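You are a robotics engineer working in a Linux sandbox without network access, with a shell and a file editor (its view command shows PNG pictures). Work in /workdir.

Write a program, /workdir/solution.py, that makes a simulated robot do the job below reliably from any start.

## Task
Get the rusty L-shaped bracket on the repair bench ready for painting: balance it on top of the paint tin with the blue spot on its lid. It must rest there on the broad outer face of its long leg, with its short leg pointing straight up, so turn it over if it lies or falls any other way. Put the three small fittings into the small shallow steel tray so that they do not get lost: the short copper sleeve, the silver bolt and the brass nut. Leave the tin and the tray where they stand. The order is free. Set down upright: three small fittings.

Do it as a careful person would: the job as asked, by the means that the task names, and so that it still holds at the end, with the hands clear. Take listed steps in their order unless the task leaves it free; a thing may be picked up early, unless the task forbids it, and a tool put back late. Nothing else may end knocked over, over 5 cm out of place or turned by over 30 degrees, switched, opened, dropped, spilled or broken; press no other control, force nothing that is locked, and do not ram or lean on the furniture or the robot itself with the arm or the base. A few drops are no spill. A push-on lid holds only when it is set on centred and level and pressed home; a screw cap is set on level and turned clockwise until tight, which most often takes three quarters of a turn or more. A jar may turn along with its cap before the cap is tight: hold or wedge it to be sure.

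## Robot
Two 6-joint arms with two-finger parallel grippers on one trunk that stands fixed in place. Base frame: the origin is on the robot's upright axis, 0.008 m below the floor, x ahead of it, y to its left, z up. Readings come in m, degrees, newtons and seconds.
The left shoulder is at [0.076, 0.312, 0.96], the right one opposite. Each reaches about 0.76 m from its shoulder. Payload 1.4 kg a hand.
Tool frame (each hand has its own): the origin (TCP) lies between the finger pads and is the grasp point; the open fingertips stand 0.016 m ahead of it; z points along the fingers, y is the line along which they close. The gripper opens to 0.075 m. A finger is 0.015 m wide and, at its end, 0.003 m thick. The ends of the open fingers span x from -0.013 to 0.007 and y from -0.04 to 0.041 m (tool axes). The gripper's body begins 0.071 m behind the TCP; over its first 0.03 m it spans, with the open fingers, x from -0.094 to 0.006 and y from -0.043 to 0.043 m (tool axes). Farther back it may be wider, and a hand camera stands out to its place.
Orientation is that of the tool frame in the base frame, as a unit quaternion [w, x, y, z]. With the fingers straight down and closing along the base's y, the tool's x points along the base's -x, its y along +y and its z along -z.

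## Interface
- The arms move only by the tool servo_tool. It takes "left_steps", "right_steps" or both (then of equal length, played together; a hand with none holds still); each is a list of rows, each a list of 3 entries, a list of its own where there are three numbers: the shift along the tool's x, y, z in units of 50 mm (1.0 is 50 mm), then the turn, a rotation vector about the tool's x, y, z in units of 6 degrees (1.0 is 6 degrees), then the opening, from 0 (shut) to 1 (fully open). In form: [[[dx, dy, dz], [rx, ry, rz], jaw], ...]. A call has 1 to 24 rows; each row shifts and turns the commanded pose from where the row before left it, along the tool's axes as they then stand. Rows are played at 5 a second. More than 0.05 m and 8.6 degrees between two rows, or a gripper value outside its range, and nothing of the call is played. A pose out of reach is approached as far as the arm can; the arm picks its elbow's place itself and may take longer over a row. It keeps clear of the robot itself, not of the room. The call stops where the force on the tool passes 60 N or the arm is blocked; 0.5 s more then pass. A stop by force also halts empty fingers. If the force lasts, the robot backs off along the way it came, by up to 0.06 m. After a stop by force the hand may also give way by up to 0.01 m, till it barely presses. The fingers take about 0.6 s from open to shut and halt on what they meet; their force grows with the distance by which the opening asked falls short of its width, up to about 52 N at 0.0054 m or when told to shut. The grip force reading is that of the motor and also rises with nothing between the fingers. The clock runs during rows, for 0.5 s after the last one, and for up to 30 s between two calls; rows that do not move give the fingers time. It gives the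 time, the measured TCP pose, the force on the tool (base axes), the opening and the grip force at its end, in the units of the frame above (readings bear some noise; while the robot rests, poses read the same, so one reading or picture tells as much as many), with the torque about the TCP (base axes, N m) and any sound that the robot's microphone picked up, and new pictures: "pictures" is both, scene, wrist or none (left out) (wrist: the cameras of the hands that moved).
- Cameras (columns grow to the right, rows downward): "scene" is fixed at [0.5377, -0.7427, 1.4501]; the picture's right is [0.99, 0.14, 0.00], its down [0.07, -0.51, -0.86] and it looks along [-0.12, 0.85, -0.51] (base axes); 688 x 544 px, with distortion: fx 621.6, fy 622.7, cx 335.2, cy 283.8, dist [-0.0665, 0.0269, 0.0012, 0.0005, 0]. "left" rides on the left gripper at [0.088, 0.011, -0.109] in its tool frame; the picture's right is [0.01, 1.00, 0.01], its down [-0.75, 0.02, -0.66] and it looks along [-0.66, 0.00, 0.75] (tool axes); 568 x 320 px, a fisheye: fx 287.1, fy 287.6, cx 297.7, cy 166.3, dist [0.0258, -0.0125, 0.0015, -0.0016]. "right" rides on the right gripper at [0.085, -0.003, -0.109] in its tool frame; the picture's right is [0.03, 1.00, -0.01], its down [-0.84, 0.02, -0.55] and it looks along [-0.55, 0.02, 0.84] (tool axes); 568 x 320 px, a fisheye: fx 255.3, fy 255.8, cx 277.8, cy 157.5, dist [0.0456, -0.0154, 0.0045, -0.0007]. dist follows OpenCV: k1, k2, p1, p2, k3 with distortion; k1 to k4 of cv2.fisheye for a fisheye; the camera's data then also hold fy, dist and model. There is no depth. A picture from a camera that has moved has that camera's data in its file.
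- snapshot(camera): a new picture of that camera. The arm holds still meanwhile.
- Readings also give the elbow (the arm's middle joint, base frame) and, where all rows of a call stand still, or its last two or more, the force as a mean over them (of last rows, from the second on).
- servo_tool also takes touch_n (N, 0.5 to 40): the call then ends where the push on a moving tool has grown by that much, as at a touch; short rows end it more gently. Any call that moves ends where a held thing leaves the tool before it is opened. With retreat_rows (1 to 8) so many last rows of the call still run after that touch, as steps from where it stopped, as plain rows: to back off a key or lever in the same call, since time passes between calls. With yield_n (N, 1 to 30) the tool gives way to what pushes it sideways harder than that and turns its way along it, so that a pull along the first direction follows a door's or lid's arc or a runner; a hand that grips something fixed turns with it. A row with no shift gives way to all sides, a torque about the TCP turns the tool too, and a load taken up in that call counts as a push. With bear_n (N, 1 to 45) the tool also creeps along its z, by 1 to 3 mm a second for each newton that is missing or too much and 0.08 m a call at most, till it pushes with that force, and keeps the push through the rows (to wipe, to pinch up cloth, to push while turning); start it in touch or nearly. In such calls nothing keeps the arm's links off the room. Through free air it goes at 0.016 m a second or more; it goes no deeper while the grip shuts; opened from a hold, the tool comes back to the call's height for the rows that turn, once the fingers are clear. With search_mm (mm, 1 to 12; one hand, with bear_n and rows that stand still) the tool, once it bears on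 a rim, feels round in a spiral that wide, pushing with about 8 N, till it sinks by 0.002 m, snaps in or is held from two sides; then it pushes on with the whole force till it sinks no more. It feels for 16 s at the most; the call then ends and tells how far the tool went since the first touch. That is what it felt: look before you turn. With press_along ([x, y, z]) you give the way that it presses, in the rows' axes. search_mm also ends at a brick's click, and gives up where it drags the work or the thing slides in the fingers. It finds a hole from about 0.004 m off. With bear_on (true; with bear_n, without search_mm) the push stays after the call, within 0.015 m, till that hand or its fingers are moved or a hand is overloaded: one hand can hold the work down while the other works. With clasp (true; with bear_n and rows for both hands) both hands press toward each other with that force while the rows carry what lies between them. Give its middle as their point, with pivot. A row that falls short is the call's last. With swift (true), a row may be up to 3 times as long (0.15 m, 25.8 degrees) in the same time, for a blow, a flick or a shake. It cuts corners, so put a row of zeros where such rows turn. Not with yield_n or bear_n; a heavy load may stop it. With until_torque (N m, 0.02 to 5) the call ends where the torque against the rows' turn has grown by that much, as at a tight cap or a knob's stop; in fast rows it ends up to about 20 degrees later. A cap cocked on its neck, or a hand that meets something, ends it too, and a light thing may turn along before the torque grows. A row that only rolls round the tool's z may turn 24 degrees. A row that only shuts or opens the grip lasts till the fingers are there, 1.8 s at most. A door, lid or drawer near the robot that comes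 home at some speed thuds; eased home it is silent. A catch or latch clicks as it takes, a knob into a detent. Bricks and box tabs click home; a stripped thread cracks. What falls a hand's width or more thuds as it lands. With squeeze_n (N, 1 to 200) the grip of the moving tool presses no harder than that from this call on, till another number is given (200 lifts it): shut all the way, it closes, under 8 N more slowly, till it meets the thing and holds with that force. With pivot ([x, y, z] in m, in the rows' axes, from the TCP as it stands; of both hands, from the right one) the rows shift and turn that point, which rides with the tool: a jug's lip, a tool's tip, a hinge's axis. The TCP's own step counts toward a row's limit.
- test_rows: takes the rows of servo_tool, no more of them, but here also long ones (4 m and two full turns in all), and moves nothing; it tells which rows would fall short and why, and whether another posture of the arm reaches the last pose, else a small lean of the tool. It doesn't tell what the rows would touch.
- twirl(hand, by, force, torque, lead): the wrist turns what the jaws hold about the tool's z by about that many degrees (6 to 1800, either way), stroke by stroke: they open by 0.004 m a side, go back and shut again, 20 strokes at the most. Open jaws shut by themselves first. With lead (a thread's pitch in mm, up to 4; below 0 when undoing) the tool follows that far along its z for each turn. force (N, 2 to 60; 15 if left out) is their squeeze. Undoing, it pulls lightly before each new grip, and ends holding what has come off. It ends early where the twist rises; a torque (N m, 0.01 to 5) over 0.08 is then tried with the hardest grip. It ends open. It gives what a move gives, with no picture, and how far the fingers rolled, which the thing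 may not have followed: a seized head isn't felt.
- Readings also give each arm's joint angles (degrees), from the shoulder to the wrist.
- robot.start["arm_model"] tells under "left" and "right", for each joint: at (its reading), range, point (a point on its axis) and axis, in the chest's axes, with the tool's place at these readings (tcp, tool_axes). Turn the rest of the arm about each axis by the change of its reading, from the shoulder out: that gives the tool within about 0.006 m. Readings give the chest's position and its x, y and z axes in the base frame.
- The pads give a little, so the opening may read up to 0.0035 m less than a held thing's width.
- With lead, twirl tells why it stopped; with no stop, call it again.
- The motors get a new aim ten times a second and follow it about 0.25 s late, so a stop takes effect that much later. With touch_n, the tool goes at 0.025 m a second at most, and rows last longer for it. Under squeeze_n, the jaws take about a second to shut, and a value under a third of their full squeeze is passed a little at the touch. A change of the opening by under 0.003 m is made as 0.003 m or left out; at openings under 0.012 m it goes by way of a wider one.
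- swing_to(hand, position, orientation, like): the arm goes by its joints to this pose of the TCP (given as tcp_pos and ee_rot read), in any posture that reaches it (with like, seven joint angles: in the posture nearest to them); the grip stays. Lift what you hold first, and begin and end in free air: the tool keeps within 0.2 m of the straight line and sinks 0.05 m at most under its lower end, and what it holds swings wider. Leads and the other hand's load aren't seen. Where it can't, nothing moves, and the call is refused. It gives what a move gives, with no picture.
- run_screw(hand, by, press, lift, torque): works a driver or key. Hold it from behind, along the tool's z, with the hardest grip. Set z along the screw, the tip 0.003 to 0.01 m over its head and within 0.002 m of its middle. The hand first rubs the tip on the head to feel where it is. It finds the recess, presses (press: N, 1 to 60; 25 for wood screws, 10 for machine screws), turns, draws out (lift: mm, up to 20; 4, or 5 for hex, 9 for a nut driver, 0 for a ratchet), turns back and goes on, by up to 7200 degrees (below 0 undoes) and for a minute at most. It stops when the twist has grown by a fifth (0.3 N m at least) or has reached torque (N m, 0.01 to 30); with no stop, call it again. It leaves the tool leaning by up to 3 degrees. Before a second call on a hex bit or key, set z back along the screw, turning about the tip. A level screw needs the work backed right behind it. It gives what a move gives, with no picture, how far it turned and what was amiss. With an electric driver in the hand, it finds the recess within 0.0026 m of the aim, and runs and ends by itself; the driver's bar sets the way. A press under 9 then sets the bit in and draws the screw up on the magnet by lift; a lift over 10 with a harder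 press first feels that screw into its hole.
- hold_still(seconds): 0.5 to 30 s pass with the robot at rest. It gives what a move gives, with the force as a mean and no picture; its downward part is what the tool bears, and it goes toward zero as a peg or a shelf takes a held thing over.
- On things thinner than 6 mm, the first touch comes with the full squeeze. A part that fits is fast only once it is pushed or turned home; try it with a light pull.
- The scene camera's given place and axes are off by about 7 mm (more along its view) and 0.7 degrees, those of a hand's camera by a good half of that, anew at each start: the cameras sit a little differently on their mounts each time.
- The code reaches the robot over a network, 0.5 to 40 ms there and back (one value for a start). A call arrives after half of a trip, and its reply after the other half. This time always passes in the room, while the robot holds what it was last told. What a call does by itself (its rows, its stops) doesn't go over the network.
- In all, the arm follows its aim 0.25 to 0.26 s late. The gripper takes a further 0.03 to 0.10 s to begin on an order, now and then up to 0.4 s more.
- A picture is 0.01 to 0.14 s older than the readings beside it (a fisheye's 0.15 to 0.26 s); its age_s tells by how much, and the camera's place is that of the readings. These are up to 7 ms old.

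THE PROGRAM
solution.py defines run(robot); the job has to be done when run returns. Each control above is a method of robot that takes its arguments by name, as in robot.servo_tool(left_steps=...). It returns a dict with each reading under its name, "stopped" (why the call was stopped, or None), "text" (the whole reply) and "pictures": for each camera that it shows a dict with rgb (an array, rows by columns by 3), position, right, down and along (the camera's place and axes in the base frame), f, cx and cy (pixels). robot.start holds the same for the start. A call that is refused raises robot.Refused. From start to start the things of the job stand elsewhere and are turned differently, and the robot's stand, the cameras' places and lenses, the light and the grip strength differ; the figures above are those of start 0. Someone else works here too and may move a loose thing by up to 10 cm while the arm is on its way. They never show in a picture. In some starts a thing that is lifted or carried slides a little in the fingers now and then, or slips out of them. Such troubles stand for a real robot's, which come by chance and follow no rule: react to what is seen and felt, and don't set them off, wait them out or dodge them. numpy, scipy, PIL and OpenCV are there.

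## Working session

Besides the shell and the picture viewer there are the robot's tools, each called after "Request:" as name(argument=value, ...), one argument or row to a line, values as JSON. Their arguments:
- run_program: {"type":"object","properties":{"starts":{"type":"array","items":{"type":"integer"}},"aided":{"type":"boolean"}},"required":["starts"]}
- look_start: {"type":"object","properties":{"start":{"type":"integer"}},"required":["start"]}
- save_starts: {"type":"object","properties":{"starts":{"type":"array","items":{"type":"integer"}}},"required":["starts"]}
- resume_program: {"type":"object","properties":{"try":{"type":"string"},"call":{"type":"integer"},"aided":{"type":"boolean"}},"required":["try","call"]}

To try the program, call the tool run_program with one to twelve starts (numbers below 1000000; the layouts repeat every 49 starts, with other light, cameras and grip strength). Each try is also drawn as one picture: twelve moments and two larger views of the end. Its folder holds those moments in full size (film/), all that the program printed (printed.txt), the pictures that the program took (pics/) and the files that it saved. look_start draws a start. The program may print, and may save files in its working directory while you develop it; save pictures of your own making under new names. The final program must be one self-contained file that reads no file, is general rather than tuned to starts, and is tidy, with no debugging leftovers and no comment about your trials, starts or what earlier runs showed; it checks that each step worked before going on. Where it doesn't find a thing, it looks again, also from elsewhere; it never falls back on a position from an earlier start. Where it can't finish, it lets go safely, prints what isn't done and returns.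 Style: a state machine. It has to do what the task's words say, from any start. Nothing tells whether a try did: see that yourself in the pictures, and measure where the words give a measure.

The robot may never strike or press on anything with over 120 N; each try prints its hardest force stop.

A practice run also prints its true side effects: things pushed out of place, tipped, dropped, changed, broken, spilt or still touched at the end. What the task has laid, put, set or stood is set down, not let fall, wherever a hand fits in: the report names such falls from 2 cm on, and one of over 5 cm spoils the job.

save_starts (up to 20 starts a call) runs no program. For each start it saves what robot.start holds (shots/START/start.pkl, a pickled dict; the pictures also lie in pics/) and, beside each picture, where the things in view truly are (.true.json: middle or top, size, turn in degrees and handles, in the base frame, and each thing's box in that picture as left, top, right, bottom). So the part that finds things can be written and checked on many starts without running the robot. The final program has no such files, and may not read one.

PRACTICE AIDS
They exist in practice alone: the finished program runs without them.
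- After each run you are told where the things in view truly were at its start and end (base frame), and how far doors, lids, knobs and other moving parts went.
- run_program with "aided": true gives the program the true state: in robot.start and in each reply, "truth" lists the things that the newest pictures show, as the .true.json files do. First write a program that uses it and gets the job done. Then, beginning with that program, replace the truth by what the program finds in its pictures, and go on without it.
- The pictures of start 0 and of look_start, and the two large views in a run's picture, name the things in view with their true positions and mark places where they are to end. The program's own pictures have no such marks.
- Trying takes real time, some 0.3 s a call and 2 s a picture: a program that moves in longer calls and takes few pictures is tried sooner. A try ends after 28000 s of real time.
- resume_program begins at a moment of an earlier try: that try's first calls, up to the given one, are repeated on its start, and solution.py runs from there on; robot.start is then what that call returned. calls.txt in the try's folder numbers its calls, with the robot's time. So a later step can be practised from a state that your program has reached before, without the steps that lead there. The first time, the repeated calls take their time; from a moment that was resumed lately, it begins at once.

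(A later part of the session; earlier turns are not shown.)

```bash
cd /workdir; cat src/g_vision* src/h_motion*
```

```text
# ------------------------------------------------------------------------------------------ vision

def ramp(value, low, high):
    return np.clip((value - low) / (high - low), 0, 1)


def paints(rgb):
    """How clearly each pixel shows one of the strong paints: orange or red, green, and blue."""
    red, green, blue = np.moveaxis(np.log(rgb.astype(np.float32) + 12), -1, 0)
    return np.stack([ramp(red - green, 0.45, 0.65), ramp(green - np.maximum(red, blue - 0.15), 0.12, 0.35),
                     ramp(blue - red, 0.3, 0.6)], -1)


def locate_machines(views, height, play=0.0):
    """Finds the bench's frame by the machines' painted fronts and buttons. Its height may be off by the play."""
    def spot(centre, radius):
        return np.r_[ring(radius, 10), ring(radius / 2, 5)][:, ::-1] + centre

    orange, green, blue = range(3)
    shaker = np.r_[grid([6], np.linspace(-52, 194, 12), [6, 80]), grid([6], [-52, -25, 25, 170, 194], [25, 45, 65])]
    cleaner = np.r_[grid([17], np.linspace(-376, -174, 10), [8, 66]), grid([17], [-376, -358, -300], [25, 50])]
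    marks = [(shaker, orange, 4), (cleaner, blue, 2), (spot([0, 0, 50], 13), green, 2), (spot([9, -330, 40], 13), green, 1),
             (spot([18, 370, 158], 6), orange, 0.5), (spot([-190, -832, 45], 6), orange, 0.5),
             (grid([-10, -40], np.linspace(-52, 194, 8), [0]), orange, -1)]
    maps = [paints(view.rgb) * view.hand.open_view(view.opening)[..., None] for view in views]

    def frames(places):
        return make_pose(turn(Z, places[..., 3]), places[..., :3])

    def best_of(places):
        """The place whose marks are seen best, its support, and in how many pictures each mark shows."""
        seen = np.array([sum(sample(painted, view.project(carry(frames(places), points * MM)))[..., paint].mean(1)
                             for view, painted in zip(views, maps)) for points, paint, _ in marks])
        support = np.array([weight for _, _, weight in marks]) @ np.log(0.3 + seen)
        return places[support.argmax()], support.max(), seen[:, support.argmax()]

    found = []
    for view, painted in zip(views, maps):
        _, _, stats, middles = cv2.connectedComponentsWithStats((painted[..., green] > 0.5).astype(np.uint8))
        framed = sample(cv2.blur(painted[..., orange], (31, 31)), middles) > 0.25
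        for middle in middles[1:][(framed & (stats[:, 4] > 15))[1:]]:
            place, *_ = best_of(np.concatenate([
                grid(*(view.on_level(middle[None], level + 50 * MM) - 50 * MM * UP).T, np.arange(-100, 100, 3) * DEG)
                for level in height + np.arange(-play, play + MM, 8 * MM)]))
            for step in (8, 6, 4, 3, 2, 1, 0.5):
                place, support, seen = best_of(place + grid(*[np.arange(-2, 3)] * 4) * [MM, MM, play / 160, 0.2 * DEG] * step)
            if seen[0] > 1 and seen[1] > 0.4 and seen[2] > 1:
                found.append(Thing(MACHINES, frames(place), score=support))
    note("machines", len(found), [(round(t.score, 1), round(np.arctan2(t.pose[1, 0], t.pose[0, 0]) / DEG), round((t.position[Z] - height) / MM)) for t in found[:1]])
    return max(found, key=lambda thing: thing.score, default=None)


def likeness(finish, tints):
    """How well colours, reckoned from the bench's, suit a finish: 0 to 1."""
    red, yellow, light = np.moveaxis(tints, -1, 0)
    if finish == "steel":
        return ramp(-yellow, 0.03, 0.14) * ramp(red + yellow, -1.3, -0.9) * ramp(light, -0.45, -0.2)
    if finish == "brass":
        return ramp(np.maximum(yellow, red), 0.05, 0.2) * (0.5 + 0.5 * ramp(yellow - red, -0.15, 0.03))
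    if finish == "copper":
        return ramp(red, 0.08, 0.28)
    if finish == "rust":
        return ramp(red, 0.06, 0.2) * (0.5 + 0.5 * ramp(red - yellow, -0.05, 0.08))
    if finish == "blue":
        return ramp(-red - yellow, 0.8, 1.2)
    if finish == "cards":
        return ramp(np.maximum(-1.7 * red, -yellow), 0.6, 0.9)
    return np.ones_like(red)


def outline(thing, part, view):
    """Points round a part's outline in the thing's frame, their outward directions, and the pixels each stands for."""
    eye = thing.inward(view.eye)
    ahead = unit(part.corners.mean(0) - eye)
    sight = part.corners - eye
    flat = sight @ np.linalg.svd(ahead[None])[2][1:].T / np.maximum(sight @ ahead, 5 * MM)[:, None]
    start = cv2.convexHull(flat.astype(np.float32), returnPoints=False)[:, 0]
    end = np.roll(start, -1)
    arc = np.r_[0, np.cumsum(length(unit(sight[end]) - unit(sight[start])))] / Calibration.PIXEL
    count = int(np.clip(arc[-1] / 2.5, 16, 70))
    edge, along = np.divmod(np.interp((np.arange(count) + 0.5) / count * arc[-1], arc, np.arange(len(arc))), 1)
    start, end = start[edge.astype(int)], end[edge.astype(int)]
    points = part.corners[start] + along[:, None] * (part.corners[end] - part.corners[start])
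    normals = unit(np.cross(sight[start], sight[end]))
    normals *= -np.sign(normals @ ahead)[:, None]
    own = np.full(count, part not in thing.kind.mouths or ahead @ unit(part.corners.mean(0)) < -0.25)
    for other in thing.kind.parts:
        if other is not part and part in thing.kind.parts:
            own &= ~other.hides(eye, eye + 3 * (points + normals * MM - eye))
    return points[own], normals[own], arc[-1] / count


def edge_match(finish, deep, inner, outer, far, before, after):
    """How well colours sampled across an outline, and two along it, show the edge of something with this finish."""
    across, along, inside, outside = (np.einsum("...i,...i", change, change)
                                      for change in (inner - outer, before - after, deep - inner, outer - far))
    edge = (across - along) / (across + along + 0.2 * (inside + outside) + 0.06 ** 2)
    suits = ramp((outer - inner)[..., 2], 0, 0.05) if finish == "dark" else likeness(finish, (deep + inner) / 2)
    return edge * (0.45 + 0.55 * suits)


def outline_match(thing, poses, sizes, views, screens, blur=0.0):
    """How well the pictures show the outline at poses near the thing's (0 to 1), and the most of it in one view."""
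    total, pixels, most = np.zeros(len(poses)), 0.0, 0.0
    for view in views:
        in_view = in_all = 0.0
        for part, finish in thing.kind.looks:
            points, normals, weight = outline(thing, part, view)
            placed = thing.outward(points)
            visible = sample(view.clear, view.project(placed)) > 0
            in_all += weight * len(points)
            for screen in screens if visible.any() else ():
                visible &= ~screen.hides(view.eye, placed)
            if not visible.any():
                continue
            step = np.maximum(1.5 * Calibration.PIXEL * length(placed - view.eye), blur)[:, None] * normals
            aside = np.cross(step, unit(points - thing.inward(view.eye)))
            probes = np.concatenate([(points + offset)[visible] for offset in (-2.2 * step, -step, step, 2.2 * step, aside, -aside)])
            probes = (probes * sizes[:, None, None]) @ poses[:, :3, :3].transpose(0, 2, 1) + poses[:, None, :3, 3]
            match = edge_match(finish, *np.split(sample(view.tints, view.project(probes)), 6, axis=1))
            total += weight * match.sum(1)
            in_view += weight * visible.sum()
        pixels += in_view
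        most = max(most, in_view / in_all)
    return total / (pixels + 10), most


def nearest_views(thing, views, count):
    views = [view for view in views if sample(view.clear, view.project(thing.outward(thing.kind.skin))).mean() > 0.15]
    return sorted(views, key=lambda view: length(view.eye - thing.position))[:count]


def fit(thing, views, screens, spread, axes=np.eye(3)):
    """Moves the thing to where its outline suits the pictures best.

    The spread tells how far it may be off: along three axes, about them, and in size."""
    random = np.random.default_rng(0)
    middle = thing.kind.corners.mean(0, keepdims=True)
    views = nearest_views(thing, views, 6)
    for scale, keep in [(1, 1), (0.6, 2), (0.4, 4), (0.25, 6), (0.15, 8), (0.1, 8), (0.06, 8)]:
        def moved(changes):
            centre = thing.outward(middle)[0]
            motion = make_pose(rotation_matrix(changes[..., 3:6] @ axes.T), centre + changes[..., :3] @ axes.T)
            sizes = np.clip(thing.size + changes[..., 6], 1 - thing.kind.varies, 1 + thing.kind.varies)
            return motion @ shifted(thing.pose, -centre), sizes

        trials = np.r_[np.zeros((1, 7)), random.normal(size=(140, 7))] * spread * scale
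        match, _ = outline_match(thing, *moved(trials), views, screens, blur=0.4 * scale * max(spread[:3]))
        pose, size = moved(trials[np.argsort(-match)[:keep]].mean(0))
        thing = replace(thing, pose=pose, size=float(size))
    return judged(thing, views, screens)


def judged(thing, views, screens):
    match, seen = outline_match(thing, thing.pose[None], np.array([thing.size]), views, screens)
    return replace(thing, score=match[0], seen=seen)


def level_spread(kind, shift, height=0.0, size=0.0):
    """The spread for the fit of a thing that rests on a level top."""
    return np.array([shift, shift, height, 0, 0, min(shift / kind.radius, 0.4), size])


def evidence(finish, views, screens, points):
    """How well the pictures agree that each point has this finish. Pixels that show known things don't count."""
    total, weights = np.zeros(points.shape[:-1]), np.full(points.shape[:-1], 1.5)
    for view in views:
        free = view.clear.copy()
        for screen in screens:
            for part in screen.kind.parts:
                corners = screen.outward(part.corners)
                edges = np.linspace(corners[:, None], corners[None], 5 if len(corners) < 10 else 2).reshape(-1, 3)
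                edges = edges[(edges - view.eye) @ view.pose[:3, Z] > 0]
                if len(edges) > 2 and length(part.high - part.low) < 1:
                    cv2.fillConvexPoly(free, cv2.convexHull(view.project(edges).astype(np.int32)), 0)
        free = cv2.erode(free, np.ones((5, 5), np.uint8)).astype(np.float32)
        votes = sample(np.dstack([likeness(finish, view.tints) * free, free]), view.project(points))
        nearness = 1 / length(points - view.eye)
        total += votes[..., 0] * nearness
        weights += votes[..., 1] * nearness
    return total / weights


def locate_cards(views, screens, points):
    """Finds the card stand, which is only in the way, by its blue, green and purple cards."""
    votes = evidence("cards", views, screens, points + 65 * MM * UP) ** 2
    around = votes * (length(points[:, None] - points) < 0.07)
    best = around[around.sum(1).argmax()]
    return Thing(CARDS, make_pose(position=np.average(points, 0, best))) if best.sum() > 0.05 else None


def telltale_points(kind):
    """Points in the thing at which its colour is expected."""
    if kind.hollow:
        return np.concatenate([np.linspace([*wall.low[:2], wall.high[Z]], wall.high, 12) for wall in kind.hollow])
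    random = np.random.default_rng(0)
    return np.concatenate([(random.choice(part.corners, (30, 3)) * random.dirichlet([0.5] * 3, 30)[..., None]).sum(1)
                           for part, finish in kind.looks if finish == kind.finish])


def colour_merits(kind, rest, views, screens, frame, xs, ys, yaws):
    """How well the colours suit the thing at each turn and each place of a grid in the frame."""
    cell = xs[1] - xs[0]
    border = int(kind.radius / cell) + 1
    wide = [values[0] + cell * np.arange(-border, len(values) + border) for values in (xs, ys)]
    points = carry(kind.rests[rest], telltale_points(kind))
    levels = np.linspace(points[:, Z].min(), points[:, Z].max(), 2 * int(np.ptp(points[:, Z]) / (18 * MM)) + 3)[1::2]
    volume = evidence(kind.finish, views, [] if kind is TIN else screens, carry(frame, grid(*wide, levels)))
    volume = volume.reshape(len(wide[X]), len(wide[Y]), -1).transpose(2, 0, 1).astype(np.float32, order="C")
    around = int(max(30 * MM, kind.radius) / cell)
    volume -= 0.7 * ndimage.uniform_filter(volume, (1, around, around))
    windows = np.lib.stride_tricks.sliding_window_view(volume, (len(xs), len(ys)), (1, 2))
    level = np.abs(points[:, Z, None] - levels).argmin(1)
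    offsets = (carry(make_pose(turn(Z, yaws)), points) / cell).round().astype(int) + border
    return np.array([sum(windows[k, i, j] for k, (i, j, _) in zip(level, cells)) for cells in offsets]) / len(points)


def edge_merits(kind, rest, views, screens, frame, xs, ys, yaws):
    """The same by the outline. That is slower, but works on a top that mirrors all colours."""
    shifts = grid(xs, ys, [0]) @ frame[:3, :3].T
    things = [Thing(kind, frame @ make_pose(turn(Z, yaw)) @ kind.rests[rest]) for yaw in yaws]
    middles = [replace(thing, pose=shifted(thing.pose, shifts.mean(0))) for thing in things]
    views = nearest_views(middles[0], views, 3)
    merits = [outline_match(middle, shifted(thing.pose, shifts), np.ones(len(shifts)), views, [], xs[1] - xs[0])[0]
              * fits_among(thing, shifted(thing.pose, shifts), screens) for thing, middle in zip(things, middles)]
    return np.reshape(merits, (len(yaws), len(xs), len(ys)))


def fits_among(thing, poses, others):
    """Whether there is room for the thing at each pose."""
    skin = carry(poses, thing.kind.skin * thing.size)
    return np.all([other.gap(skin, 0.0, MM) > (-12 if other.kind is MACHINES else -2) * MM for other in others], 0)


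def search(kind, views, screens, merits, frame, low, high):
    """The likely poses of a thing that rests on the frame's level, between two corners in that frame."""
    cell = max(2.5 * MM, kind.radius / 25)
    span = int(kind.radius / 2 / cell)
    xs, ys = (np.arange(low[k], high[k] + 1.5 * cell, cell) for k in (X, Y))
    for rest in range(len(kind.rests)):
        repeat = kind.repeat if rest == 0 else 2 * np.pi
        yaws = np.arange(0, max(repeat, DEG), 2 * cell / kind.radius)
        merit = merits(kind, rest, views, screens, frame, xs, ys, yaws)
        for rank in range(4 if rest == 0 else 2):
            k, i, j = np.unravel_index(merit.argmax(), merit.shape)
            if merit[k, i, j] < 0.06:
                break
            alike = (np.cos(yaws - yaws[k]) > 0.7) | (repeat <= np.pi)
            merit[alike, max(i - span, 0):i + span + 1, max(j - span, 0):j + span + 1] = -1
            for yaw in yaws[k] + np.array([0, np.pi] if rank == 0 and kind.repeat > np.pi else [0]):
                guess = Thing(kind, frame @ make_pose(turn(Z, yaw), [xs[i], ys[j], 0]) @ kind.rests[rest])
                yield fit(guess, views, screens, level_spread(kind, 1.5 * cell, size=0.04))
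# ------------------------------------------------------------------------------------------ motion

class Trouble(Exception):
    """A step did not go as planned."""


class Slipped(Trouble):
    """A thing has left the fingers."""


def finger_balls():
    """Small balls over both faces of one finger. They grow towards the root, to leave a margin there."""
    stations = gripper_parts(0)[0].reshape(-1, 4, 3)[::-1]
    balls = []
    for z in np.array([16, 12, 7, 1, -6, -14, -23, -33, -45, -58, -71]) * MM:
        front, back, thick = (np.interp(z, stations[:, 0, Z], stations[:, k, axis]) for k, axis in ((0, X), (2, X), (1, Y)))
        radius = (16 * MM - z) * 0.06
        count = int(np.ceil((front - back) / (5 * MM + 2 * radius))) + 1
        balls.append(grid(np.linspace(back, front, count), [radius / 2, thick], [z], [radius]))
    return np.concatenate(balls)


FINGER_BALLS = finger_balls()
PALM_EDGE = np.array([-94, 0, -76]) * MM
PALM_BALLS = np.r_[grid(np.linspace(-88, -2, 5), np.linspace(-38, 38, 5), [-83], [19]), grid([-84], [0], [-104], [20]),
                   grid([-44], [0], np.linspace(-112, -190, 4), [38])] * MM


def fingertip_height(tool, opening):
    """The height of the fingertips' lowest corner."""
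    x, y, z = np.moveaxis(tool[..., Z, :3], -1, 0)
    return tool[..., Z, 3] + np.minimum(7 * x, -6 * x) * MM + 16 * MM * z - np.abs(y) * (opening / 2 + 3 * MM)


class Arm:
    """Moves one arm. Its poses and joint angles are the true ones, with the reading errors taken out."""

    def __init__(self, robot, side):
        self.robot = robot
        self.side = side
        self.reply = robot.start
        self.hand = HandModel(side, robot.start)
        self.aim = self.hand.read_pose(robot.start)
        self.aim_is_exact = False
        self.jaws = FULL_OPENING
        self.slack = np.zeros(6)
        self.load = None
        self.tried = []     # joint angles not to be chosen again soon, as where steps have failed

    @property
    def linkage(self):
        return self.hand.linkage

    @property
    def joints(self):
        read = self.hand.read_joints(self.reply)
        return read + self.hand.joint_error(read) + self.slack

    @property
    def pose(self):
        return self.linkage.forward(self.joints)

    @property
    def opening(self):
        return self.reply[self.side + "_grip_width"]

    @property
    def held(self):
        """The load where it now is; self.load has its pose in the tool frame."""
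        return replace(self.load, pose=self.pose @ self.load.pose)

    @property
    def droop(self):
        """About how far the joints give under the load."""
        return np.array([0, 0.8, 0.5, 0.8, 0, 0]) * DEG * (self.load is not None and self.load.kind is BRACKET)

    @property
    def unhindered(self):
        """The joint angles that the arm would come to if nothing held it back."""
        return self.joints + self.hand.nominal.inverse(self.aim) + self.droop - self.hand.read_joints(self.reply)

    def as_read(self, joints):
        return joints - self.hand.joint_error(joints) - self.slack

    def margin(self, joints):
        """How far the joints are from their limits; a straight arm counts as out of reach."""
        read = joints - self.hand.joint_error(self.hand.read_joints(self.reply))
        return np.minimum(self.linkage.margin(read), joints[..., 2] - Linkage.LOWEST[2])

    def posture(self, azimuth, radius, height, pitch, roll=0.0, yaw=0.0):
        """The tool's pose at a place given about the shoulder, leaning outward by the pitch."""
        heading = turn(Z, azimuth)
        position = heading[..., X] * np.expand_dims(radius, -1) + self.linkage.base
        position[..., Z] = height
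        return make_pose(heading @ turn(Y, np.pi - pitch) @ turn(X, yaw) @ turn(Z, roll), position)

    def balls(self, joints, opening):
        """Centres and radii of balls that fill the hand and the arm."""
        points, axes, tool = self.linkage.chain(joints)
        camera = carry(self.hand.mount, [[0, 0, -12 * MM]])[0]
        stalk = np.linspace([-0.02, 0, -0.118, 0.011], [*camera, 0.011], 8)
        local = np.r_[FINGER_BALLS, FINGER_BALLS * [1, -1, 1, 1], PALM_BALLS, stalk, [[*camera, 0.012]]]
        shoulder, elbow, pitch, yaw = (points[..., j, :] for j in (1, 2, 3, 4))
        motors = np.stack([yaw - 0.045 * axes[..., 4, :], yaw - 0.072 * axes[..., 4, :], pitch], -2)
        links = [np.linspace(start, end, 6, axis=-2) for start, end in ((elbow, pitch), ((shoulder + elbow) / 2, elbow))]
        centres = np.concatenate([carry(tool, local[:, :3]), motors, *links], -2)
        spread = (tool[..., :3, Y] * np.expand_dims(opening, -1) / 2)[..., None, :]
        centres[..., :2 * len(FINGER_BALLS), :] += np.repeat([1, -1], len(FINGER_BALLS))[:, None] * spread
        return centres, np.r_[local[:, 3], np.full(15, 0.048)]

    def call(self, control, **arguments):
        self.reply = getattr(self.robot, control)(**arguments)
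        if self.reply["stopped"] or "out of reach" in self.reply["text"]:
            self.aim, self.aim_is_exact = self.hand.read_pose(self.reply), False
            raise Trouble(f"the {self.side} arm stopped: {self.reply['stopped'] or 'out of reach'}")

    def play(self, aims, **options):
        """Sends the commanded pose through the given poses, one row each."""
        steps = invert(np.array([self.aim, *aims[:-1]])) @ aims
        rows = [[(step[:3, 3] / 0.05).tolist(), (rotation_vector(step[:3, :3]) / (6 * DEG)).tolist(),
                 float(self.jaws / FULL_OPENING)] for step in steps]
        self.call("servo_tool", **{self.side + "_steps": rows}, **options)
        self.aim = aims[-1]

    def anchor_aim(self):
        """Names the commanded pose outright, since rows only add to it. For free air only."""
        q = self.hand.nominal.inverse(self.aim) / DEG
        sign = -1 if self.side == "left" else 1
        self.call("swing_to", hand=self.side, position=self.aim[:3, 3].tolist(),
                  orientation=np.roll(Rotation.from_matrix(self.aim[:3, :3]).as_quat(), 1).tolist(),
                  like=np.r_[sign * q[0], q[1], 0, q[2], q[3], 90 + sign * q[4], sign * q[5]].tolist())
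        self.aim_is_exact = True

    def follow(self, route, pace=1.0):
        """Moves through the given joint angles, starting and ending gently."""
        nominal = self.hand.nominal
        corners = [nominal.inverse(self.aim), *nominal.limited(self.as_read(np.array(route)) - self.droop)]
        fine = np.concatenate([np.linspace(a, b, 12) for a, b in zip(corners, corners[1:])])
        poses = nominal.forward(fine)
        steps = invert(poses[:-1]) @ poses[1:]
        effort = np.maximum(length(steps[:, :3, 3]) / 0.045, length(rotation_vector(steps[:, :3, :3])) / (8 * DEG))
        effort = np.r_[0, np.cumsum(effort + 1e-9)]
        calls = int(effort[-1] / pace / 20) + 1
        rows = np.arange(int(effort[-1] / pace / calls) + 5)
        speed = np.tile(np.minimum(np.minimum(rows, rows[::-1]) + 1, 5), calls)
        progress = effort[-1] * np.cumsum(speed) / speed.sum()
        for aims in np.split(nominal.forward(np.stack([np.interp(progress, effort, q) for q in fine.T], -1)), calls):
            self.play(aims)

    def glide(self, start, end, pace=0.4):
        """Moves the TCP along a straight line between two poses of the same orientation."""
        self.follow(self.linkage.inverse(np.linspace(start, end, 6)), pace)

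    def nudge(self, shift, twist=(0, 0, 0)):
        nominal = self.hand.nominal
        aim = make_pose(rotation_matrix(twist) @ self.aim[:3, :3], self.aim[:3, 3] + shift)
        ends = nominal.inverse(self.aim), nominal.limited(nominal.inverse(aim))
        self.play(nominal.forward(np.linspace(*ends, min(2 + int(length(shift) / (3 * MM)), 20))[1:]))

    def settle(self, goal):
        """Takes out what the soft joints leave between the tool and its goal."""
        for _ in range(5):
            shift, twist = difference(goal, self.pose)
            if length(shift) > 1.5 * MM or length(twist) > 1.2 * DEG:
                self.nudge(at_most(0.8 * shift, 12 * MM), at_most(0.6 * twist, 2 * DEG))

    def relax(self):
        """Brings the commanded pose to where the hand is, so that it presses on nothing."""
        shift, twist = difference(self.hand.read_pose(self.reply), self.aim)
        self.nudge(shift, at_most(twist, 8 * DEG))

    def feel_towards(self, goal, way, beyond=0.0):
        """Goes on in small steps till the goal is passed by so much or the hand is held up; returns what is left."""
        left, lag, sent = [], [], [0.0]
        for _ in range(30):
            miss = (goal - self.pose)[:3, 3]
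            left.append(miss @ way)
            lag.append((self.linkage.forward(self.unhindered) - self.pose)[:3, 3] @ way)
            in_vain, most_lag = np.array([1.5, 4] if left[-1] < 3 * MM else [8, 11]) * MM
            since = np.flatnonzero(sent[-1] - np.array(sent) >= in_vain)
            stalled = len(since) > 0 and left[since[-1]] - left[-1] < 0.6 * MM and lag[-1] > most_lag
            if stalled or lag[-1] - max(lag[0], 0) > 18 * MM or left[-1] + beyond < 0.5 * MM:
                break
            step = min(np.clip(0.4 * left[-1], 2 * MM, 12 * MM), left[-1] + beyond)
            self.nudge(step * way + at_most(0.7 * (miss - left[-1] * way), 8 * MM))
            sent.append(sent[-1] + step)
        if length(miss - left[-1] * way) > 8 * MM:
            raise Trouble(f"the {self.side} hand was held off its way")
        return left[-1]

    def set_jaws(self, opening, **options):
        self.jaws = float(np.clip(opening, 0, FULL_OPENING))
        self.play([self.aim] * 3, **options)

    def picture(self):
        self.play([self.aim] * 2, pictures="wrist")
        return View(self.hand, self.reply)
```

```bash
cd /workdir; cat src/i_world* src/j_finder*
```

```text
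# ------------------------------------------------------------------------------------------- world

class World:
    """What is known of the bench and the things on it, and how to move and look among them."""

    def __init__(self, robot):
        self.arms = [Arm(robot, side) for side in ("left", "right")]
        self.calibration = Calibration([arm.hand for arm in self.arms])
        self.views = self.calibration.views
        self.things = {}
        self.lost = {}      # things that pictures no longer show; the arms keep clear of their places all the same
        self.random = np.random.default_rng(0)

    @property
    def height(self):
        return self.calibration.height

    def other(self, arm):
        return self.arms[1 - self.arms.index(arm)]

    def apart_from(self, *kinds):
        return [thing for thing in self.things.values() if thing.kind not in kinds]

    def in_tray(self, kind):
        if kind not in self.things or TRAY not in self.things:
            return False
        return (np.abs(self.things[TRAY].inward(self.things[kind].position)[:2]) < TRAY.parts[0].high[:2] - 2 * MM).all()

    def gaps(self, arm, joints, opening, load=None, things=None):
        """For each set of joint angles: the least distance from the things, and that from the bench top."""
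        if len(joints) == 0:
            return np.zeros(0), np.zeros(0)
        centres, radii = arm.balls(joints, opening)
        if load is not None:
            skin = load.outward(load.kind.skin)
            centres = np.concatenate([carry(arm.linkage.forward(joints), skin), centres], -2)
            radii = np.r_[np.zeros(len(skin)), radii]
        things = [*self.things.values(), *self.lost.values()] if things is None else things
        theirs, their_radii = self.other(arm).balls(self.other(arm).joints, FULL_OPENING)
        theirs = theirs[their_radii > 0.03]
        apart = length(centres[:, ::-3, None] - theirs) - radii[::-3, None] - 0.11
        own_base = length(centres[:, :-15, :2] - arm.linkage.base[:2]) - radii[:-15] - 0.075
        gaps = [thing.gap(centres, radii) for thing in things] + [apart.min((1, 2)), own_base.min(1)]
        return np.min(gaps, 0), (centres[..., Z] - radii).min(-1) - self.height

    def clearance(self, arm, joints):
        return np.minimum(*self.gaps(arm, np.array(joints), max(arm.opening, arm.jaws), arm.load))

    def way_out(self, arm, joints, steps):
        """Joint angles that lead from a tight place to a roomier one."""
        way = [joints]
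        for _ in range(steps):
            tries = way[-1] + self.random.normal(size=(100, 6)) * [2, 3, 5, 6, 6, 12] * DEG
            tries = np.r_[[way[-1]], tries[arm.margin(tries) > 0]]
            room = self.clearance(arm, np.linspace(way[-1], tries, 6).reshape(-1, 6)).reshape(6, -1)
            way.append(tries[np.argmax(np.where(room.min(0) > room[0, 0] - 0.5 * MM, room[-1], -np.inf))])
        return way

    def detour(self, arm, start, goal, wanted):
        """A clear way: straight, or by way of places above and nearer to the shoulder."""
        def lifted(joints, up, back):
            pose = shifted(arm.linkage.forward(joints), turn(Z, joints[0]) @ [-back, 0, up])
            error = joints - arm.as_read(joints)
            return np.clip(arm.linkage.inverse(pose), Linkage.LOWEST + error, Linkage.HIGHEST + error)

        ends = self.clearance(arm, [start, goal])
        lifts = grid([0, 0.04, 0.09, 0.15, 0.22], [0, 0.07, 0.16, 0.28])
        for leave, arrive in sorted(itertools.product(lifts, repeat=2), key=np.sum):
            corners = [start, lifted(start, *leave), lifted(goal, *arrive), goal]
            path = np.concatenate([np.linspace(a, b, 2 + int(np.abs((b - a) * [1, 1, 1, 0.5, 0.5, 0.4]).max() / (2 * DEG)))
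                                   for a, b in zip(corners, corners[1:])])
            from_ends = length(arm.linkage.forward(path)[:, None, :3, 3] - arm.linkage.forward([start, goal])[:, :3, 3])
            needed = np.minimum((ends - 2 * MM + wanted * from_ends / 0.13).min(1), wanted)
            if all((self.clearance(arm, path[k::4]) >= needed[k::4]).all() for k in range(4)):
                return corners[1:3]
        return None

    def route(self, arm, goal):
        for steps, wanted in ((0, 20 * MM), (4, 20 * MM), (0, 8 * MM), (6, 8 * MM)):
            leaving, arriving = (self.way_out(arm, end, steps) for end in (arm.joints, goal))
            between = self.detour(arm, leaving[-1], arriving[-1], wanted)
            if between is not None:
                return leaving[1:] + between + arriving[::-1]
        return None

    def travel(self, arm, goal):
        route = self.route(arm, goal)
        if route is None:
            raise Trouble(f"no clear way for the {arm.side} arm")
        arm.follow(route, pace=1.0 if arm.load is None else 0.7)
        if not arm.aim_is_exact:
            arm.anchor_aim()

    def home(self, arm):
        outward = 35 * DEG * np.sign(arm.linkage.base[Y])
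        return arm.linkage.inverse(arm.posture(outward, 0.28, 1.11, 28 * DEG))

    def park(self, arm):
        if MACHINES in self.things and np.abs(arm.joints - self.home(arm)).max() > 5 * DEG:
            self.travel(arm, self.home(arm))

    def photograph(self, arm):
        """Takes a picture and refines the calibration by it. The known things follow the older pictures."""
        view = arm.picture()
        before, height = np.array([old.pose for old in self.views]), self.height
        self.calibration.add(view)
        if MACHINES in self.things:
            self.calibration.adjust()
            arm.slack = view.slack.copy()
            moves = np.array([old.pose for old in self.views[:-1]]) @ invert(before)
            for kind, thing in self.things.items():
                move = np.average(moves, 0, length(before[:, :3, 3] - thing.position) ** -2)
                position = np.r_[(move @ thing.pose)[:2, 3], thing.position[Z] + self.height - height]
                self.things[kind] = replace(thing, pose=make_pose(turn(Z, move[Y, X]) @ thing.pose[:3, :3], position))
            view.compare_with_wood(self.bench_points(15 * MM))
        return view

    def bench_points(self, spacing):
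        """Points all over the free part of the bench."""
        machines = self.things[MACHINES]
        points = machines.outward(grid(*[np.arange(WORK_AREA[0, k], WORK_AREA[1, k], spacing) for k in (X, Y)], [2 * MM]))
        return points[machines.gap(points[:, None], 0.0) > 0]

    def sweep(self, azimuths):
        """Pictures from well above the bench and close to the shoulders, where nothing can be in the way."""
        for arm in self.arms:
            self.park(arm)
        for arm in self.arms:
            side = np.sign(arm.linkage.base[Y])
            middle = np.median(azimuths)
            for azimuth, roll in [(middle - 10, 75), (middle - 10, -75)] + [(azimuth, 0) for azimuth in azimuths]:
                pose = arm.posture(side * azimuth * DEG, 0.29, 1.12, 32 * DEG, side * roll * DEG)
                arm.follow([arm.linkage.inverse(pose)])
                self.photograph(arm)
            arm.follow([self.home(arm)])

    def sharpness(self, hand, cameras, opening, points, hidden_by):
        """How finely cameras at the given poses show the points from above, in pixels a millimetre."""
        sight = points - cameras[:, None, :3, 3]
        pixels = hand.lens.project(sight @ cameras[:, :3, :3])
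        clear = ramp(ndimage.distance_transform_edt(np.pad(hand.open_view(opening), 1))[1:-1, 1:-1], 5, 25)
        fine = sample(clear, pixels) * np.sqrt(np.maximum(-unit(sight)[..., Z], 0)) * 0.27 / np.maximum(length(sight), 0.15)
        for k, camera in enumerate(cameras):
            for thing in hidden_by:
                fine[k] *= ~thing.hides(camera[:3, 3], points)
        return fine

    def look(self, points, earlier=(), arms=None):
        """Takes the picture that adds most to what the earlier views show of the points."""
        screens = [self.things[kind] for kind in (MACHINES, TIN) if kind in self.things]
        known = [(self.sharpness(view.hand, view.pose[None], view.opening, points, screens)[0], unit(points - view.eye))
                 for view in earlier]

        def gain(arm, joints, hidden_by):
            cameras = arm.linkage.forward(joints) @ arm.hand.mount
            directions = unit(points - cameras[:, None, :3, 3])
            before = sum(fine ** 2 * (0.3 + np.exp(8 * ((directions * old).sum(-1) - 1))) for fine, old in known)
            fine = self.sharpness(arm.hand, cameras, arm.opening, points, hidden_by)
            return np.log1p(fine ** 2 / (0.1 + before)).mean(1) / (1 + 0.06 * length(joints - arm.joints))

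        choices = []
        lowest = 0.165 if UNSEEN in self.things else 0.04
        for arm in arms or self.arms:
            targets = self.random.choice(points, 1500) - arm.linkage.base
            aside, short, height, pitch, roll, yaw = self.random.uniform(
                [-25 * DEG, -0.03, lowest, -5 * DEG, -112 * DEG, -25 * DEG],
                [25 * DEG, 0.32, lowest + 0.12, 60 * DEG, 112 * DEG, 25 * DEG], (len(targets), 6)).T
            joints = arm.linkage.inverse(arm.posture(np.arctan2(targets[:, Y], targets[:, X]) + aside,
                                                     length(targets[:, :2]) - short, self.height + height, pitch, roll, yaw))
            joints = joints[arm.margin(joints) > 2 * DEG]
            joints = joints[np.argsort(-gain(arm, joints, []))[:150]]
            joints = joints[np.minimum(*self.gaps(arm, joints, arm.opening, arm.load)) > 25 * MM][:25]
            choices += zip(gain(arm, joints, screens), [arm] * len(joints), joints)
        for worth, arm, joints in sorted(choices, key=lambda choice: -choice[0])[:5]:
            if worth > 0:
                self.park(self.other(arm))
                if self.route(arm, joints) is not None:
                    self.travel(arm, joints)
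                    return self.photograph(arm)
        return None
# ----------------------------------------------------------------------------------------- finding

class Finder:
    """Keeps track of where the loose things are."""

    CONVINCING = {TIN: 0.45, TRAY: 0.5, BRACKET: 0.43, SLEEVE: 0.45, NUT: 0.42, BOLT: 0.3}
    MOST_SEARCHES = 5

    def __init__(self, world):
        self.world = world
        self.since = dict.fromkeys(LOOSE, 0)    # for each thing, the first picture since it last moved
        self.unsure = set()                     # the things that need a close look
        self.last_seen = {}
        self.last_at_rest = {}                  # each thing as it was last measured or set down
        self.searches = Counter()
        self.alarms = {}                        # where each thing was when a picture last failed to show it

    def views(self, kind):
        return self.world.views[self.since[kind]:]

    def screens(self, kind):
        return self.world.apart_from(kind, UNSEEN, CARDS) + [arm.held for arm in self.world.arms if arm.load]

    def doubt(self, kind):
        """The thing may have moved: the pictures so far no longer count for it."""
        self.since[kind] = len(self.world.views)
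        self.unsure.add(kind)

    @property
    def missing(self):
        return [kind for kind in LOOSE if kind not in self.world.things and self.searches[kind] < self.MOST_SEARCHES]

    def locate_bench(self, tolerance):
        """Finds the bench's height and frame in all pictures so far; tells whether it could."""
        world = self.world
        for arm in world.arms:
            arm.hand.find_fingertips([view.rgb for view in world.views if view.hand is arm.hand])
        world.calibration.adjust(tolerance)
        world.calibration.adjust(6)
        rough = locate_machines(world.views, world.arms[0].linkage.base[Z] - 0.06, play=0.08)
        if rough is None:
            return False
        world.calibration.find_height(rough.position[Z] + 4 * MM)
        world.calibration.adjust(4)
        machines = locate_machines(world.views, world.height)
        if machines is not None:
            world.things[MACHINES] = machines
            for view in world.views:
                view.compare_with_wood(world.bench_points(15 * MM))
        return machines is not None

    def look_over(self, points, earlier, turns):
        """Pictures from high enough to pass over whatever may stand on the bench."""
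        world = self.world
        for arm in world.arms:
            world.park(arm)
        world.things[UNSEEN] = replace(world.things[MACHINES], kind=UNSEEN)
        try:
            first = len(world.views)
            for arms in turns:
                world.look(points, earlier + world.views[first:], arms)
        finally:
            del world.things[UNSEEN]

    def look_for(self, kind):
        """Looks round the place where the thing was lost; failing that, over the whole bench."""
        world = self.world
        if kind in self.last_seen:
            points = world.bench_points(0.03)
            points = points[length((points - self.last_seen.pop(kind).position)[:, :2]) < 0.13 + kind.radius]
            if len(points):
                return self.look_over(points, self.views(kind), [world.arms] * 3)
        return self.look_over(world.bench_points(0.06), self.views(kind), [[arm] for arm in world.arms for _ in range(4)])

    def places(self, kind, near=None):
        """Where a thing may rest. For each top: how to search it, a frame on it, and two corners in that frame."""
        things = self.world.things
        tops = [(colour_merits, things[MACHINES].pose, *WORK_AREA)]
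        if kind in FITTINGS and TRAY in things:
            inside = TRAY.parts[0].high[:2] - 12 * MM
            tops.append((edge_merits, shifted(things[TRAY].pose, TRAY_FLOOR * UP), -inside, inside))
        if kind is BRACKET and TIN in things:
            inside = TIN_BODY.high[:2] + 20 * MM
            tops.append((colour_merits, shifted(things[TIN].pose, TIN_LID * things[TIN].size * UP), -inside, inside))
        for merits, frame, low, high in tops:
            if near is not None:
                centre = carry(invert(frame), [near.position])[0, :2]
                low, high = np.maximum(low, centre - 20 * MM), np.minimum(high, centre + 20 * MM)
            if (low < high).all() and (near is None or abs(frame[Z, 3] - near.foot) < 20 * MM):
                yield merits, frame, low, high

    def ranked(self, things):
        """Those poses of a thing for which there is room, the likeliest first."""
        possible = [thing for thing in things if fits_among(thing, thing.pose[None], self.screens(thing.kind))[0]]
        return sorted(possible, key=lambda thing: -thing.score * (0.93 if thing.rest else 1) * min(0.5 + thing.seen, 1))

    def candidates(self, kind, near=None):
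        return self.ranked(thing for place in self.places(kind, near)
                           for thing in search(kind, self.views(kind), self.screens(kind), *place))

    def find(self, kind):
        self.searches[kind] += 1
        found = self.candidates(kind)
        note("find", kind.name, [(round(t.score, 2), t.rest, t.position) for t in found[:3]])
        if found and found[0].score > 0.6 * self.CONVINCING[kind]:
            self.world.things[kind] = found[0]
            self.unsure.add(kind)

    def find_cards(self):
        """The card stand is kept at the shredder's end of the bench."""
        points = self.world.bench_points(15 * MM)
        points = points[self.world.things[MACHINES].inward(points)[:, Y] > 0.2]
        cards = locate_cards(self.world.views, self.world.apart_from(MACHINES, CARDS), points)
        if cards is not None:
            self.world.things[CARDS] = cards

    def look_at(self, thing, count):
        points = thing.corners if thing.kind is not TIN else thing.corners[thing.kind.corners[:, Z] > 0] + 3 * MM * UP
        first = len(self.world.views)
        for _ in range(count):
            self.world.look(points, self.world.views[first:])
        return self.world.views[first:]

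    def inspect(self, kind):
        """Measures a thing in new pictures from close by. If they do not show it, it counts as lost."""
        things = self.world.things
        fresh = self.look_at(things[kind], 2)
        expected = things.pop(kind)
        self.unsure.discard(kind)
        self.review(fresh, expected.position)
        found = self.ranked(fit(thing, fresh, self.screens(kind), level_spread(kind, 3 * MM, size=0.03))
                            for thing in [expected, *self.candidates(kind, expected)[:3]])
        note("inspect", kind.name, [(round(t.score, 2), t.rest) for t in found], [(round(t.seen, 2), round(t.size, 3), t.position, (t.position - expected.position) / MM) for t in found[:1]])
        if found and found[0].score > self.CONVINCING[kind]:
            things[kind] = self.last_at_rest[kind] = self.right_way_round(found[0])
            self.searches[kind] = 0
            self.world.lost.pop(kind, None)
        elif expected.score > self.CONVINCING[kind]:
            self.lose(expected)
            self.since[kind] -= len(fresh)
            self.world.lost.setdefault(kind, expected)

    def right_way_round(self, thing):
        """The two ends of a sleeve or nut look alike. Its top falls away from where it stood."""
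        before = self.last_at_rest.get(thing.kind)
        if before is None or not thing.kind.mouths or thing.rest == 0:
            return thing
        top = before.pose[:3, Z] if before.rest else (thing.position - before.position) * [1, 1, 0]
        return thing if top @ thing.pose[:3, Z] > 0 else replace(thing, pose=thing.pose @ make_pose(turn(Y, np.pi)))

    def lose(self, thing):
        """The thing is gone from this pose, but is likely to lie nearby."""
        self.world.things.pop(thing.kind, None)
        self.last_seen[thing.kind] = thing
        self.since[thing.kind] = len(self.world.views)

    def confirm(self, kind, views):
        """Tells whether the pictures agree with the thing's place, and refines that place by them."""
        expected = self.world.things[kind]
        thing = fit(expected, views, self.screens(kind), level_spread(kind, 2.5 * MM) * [1, 1, 1, 1, 1, 0.3, 1])
        note("confirm", kind.name, round(thing.score, 2), round(expected.score, 2), round(thing.seen, 2), (thing.position - expected.position) / MM)
        if thing.seen < 0.4:
            return True
        # A picture tells little about a shift along its line of sight.
        sights = unit(thing.position - np.array([view.eye for view in views]))
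        shift = (np.eye(3) - sights.T @ sights / len(views)) @ (thing.position - expected.position)
        if thing.score < min(thing.seen + 0.1, 0.85) * self.CONVINCING[kind] or length(shift) > 5 * MM + 0.05 * kind.radius:
            looked_into = kind in self.alarms and length(self.alarms[kind] - expected.position) < 5 * MM
            self.alarms[kind] = expected.position
            return looked_into
        if thing.seen > 0.6 and thing.score > 0.5 and length(views[0].eye - thing.position) < 0.25:
            self.world.things[kind] = replace(expected, pose=shifted(expected.pose, shift * [0.8, 0.8, 0]))
        return True

    def review(self, views, place):
        """Checks the things round a place in the newest pictures; returns those that seem to have moved."""
        known = [self.world.things[kind] for kind in LOOSE if kind in self.world.things and kind not in self.unsure]
        moved = [thing.kind for thing in known if length(thing.position - place) < 0.16 and not self.confirm(thing.kind, views)]
        for kind in moved:
            self.doubt(kind)
        return moved

    def in_hand(self, arm, view):
        """The thing in the fingers: as it was taken, unless the picture clearly shows that it has slid."""
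        give = np.array([MM, MM, MM, 2 * DEG, 2 * DEG, 2 * DEG, 0])
        slide = give * [4, 1, 4, 1, 6, 1, 1]
        axes, radius = view.tool[:3, :3], arm.load.kind.radius
        expected = replace(arm.load, pose=view.tool @ arm.load.pose)
        steady = fit(expected, [view], [], give, axes)
        slid = max((fit(replace(expected, pose=shifted(expected.pose, -share * radius * UP)), [view], [], slide, axes)
                    for share in (0, 0.1, 0.2, 0.3)), key=lambda thing: thing.score)
        note("in hand", arm.load.kind.name, round(steady.score, 2), round(slid.score, 2), round(slid.seen, 2), (slid.position - expected.position) @ view.tool[:3, :3] / MM, rotation_vector(slid.pose[:3, :3] @ expected.pose[:3, :3].T) @ view.tool[:3, :3] / DEG)
        if slid.score > max(steady.score + 0.2, 0.6) and length(slid.corners - expected.corners).max() > 4 * MM + 0.08 * radius:
            return replace(slid, pose=invert(view.tool) @ slid.pose)
        return arm.load
```

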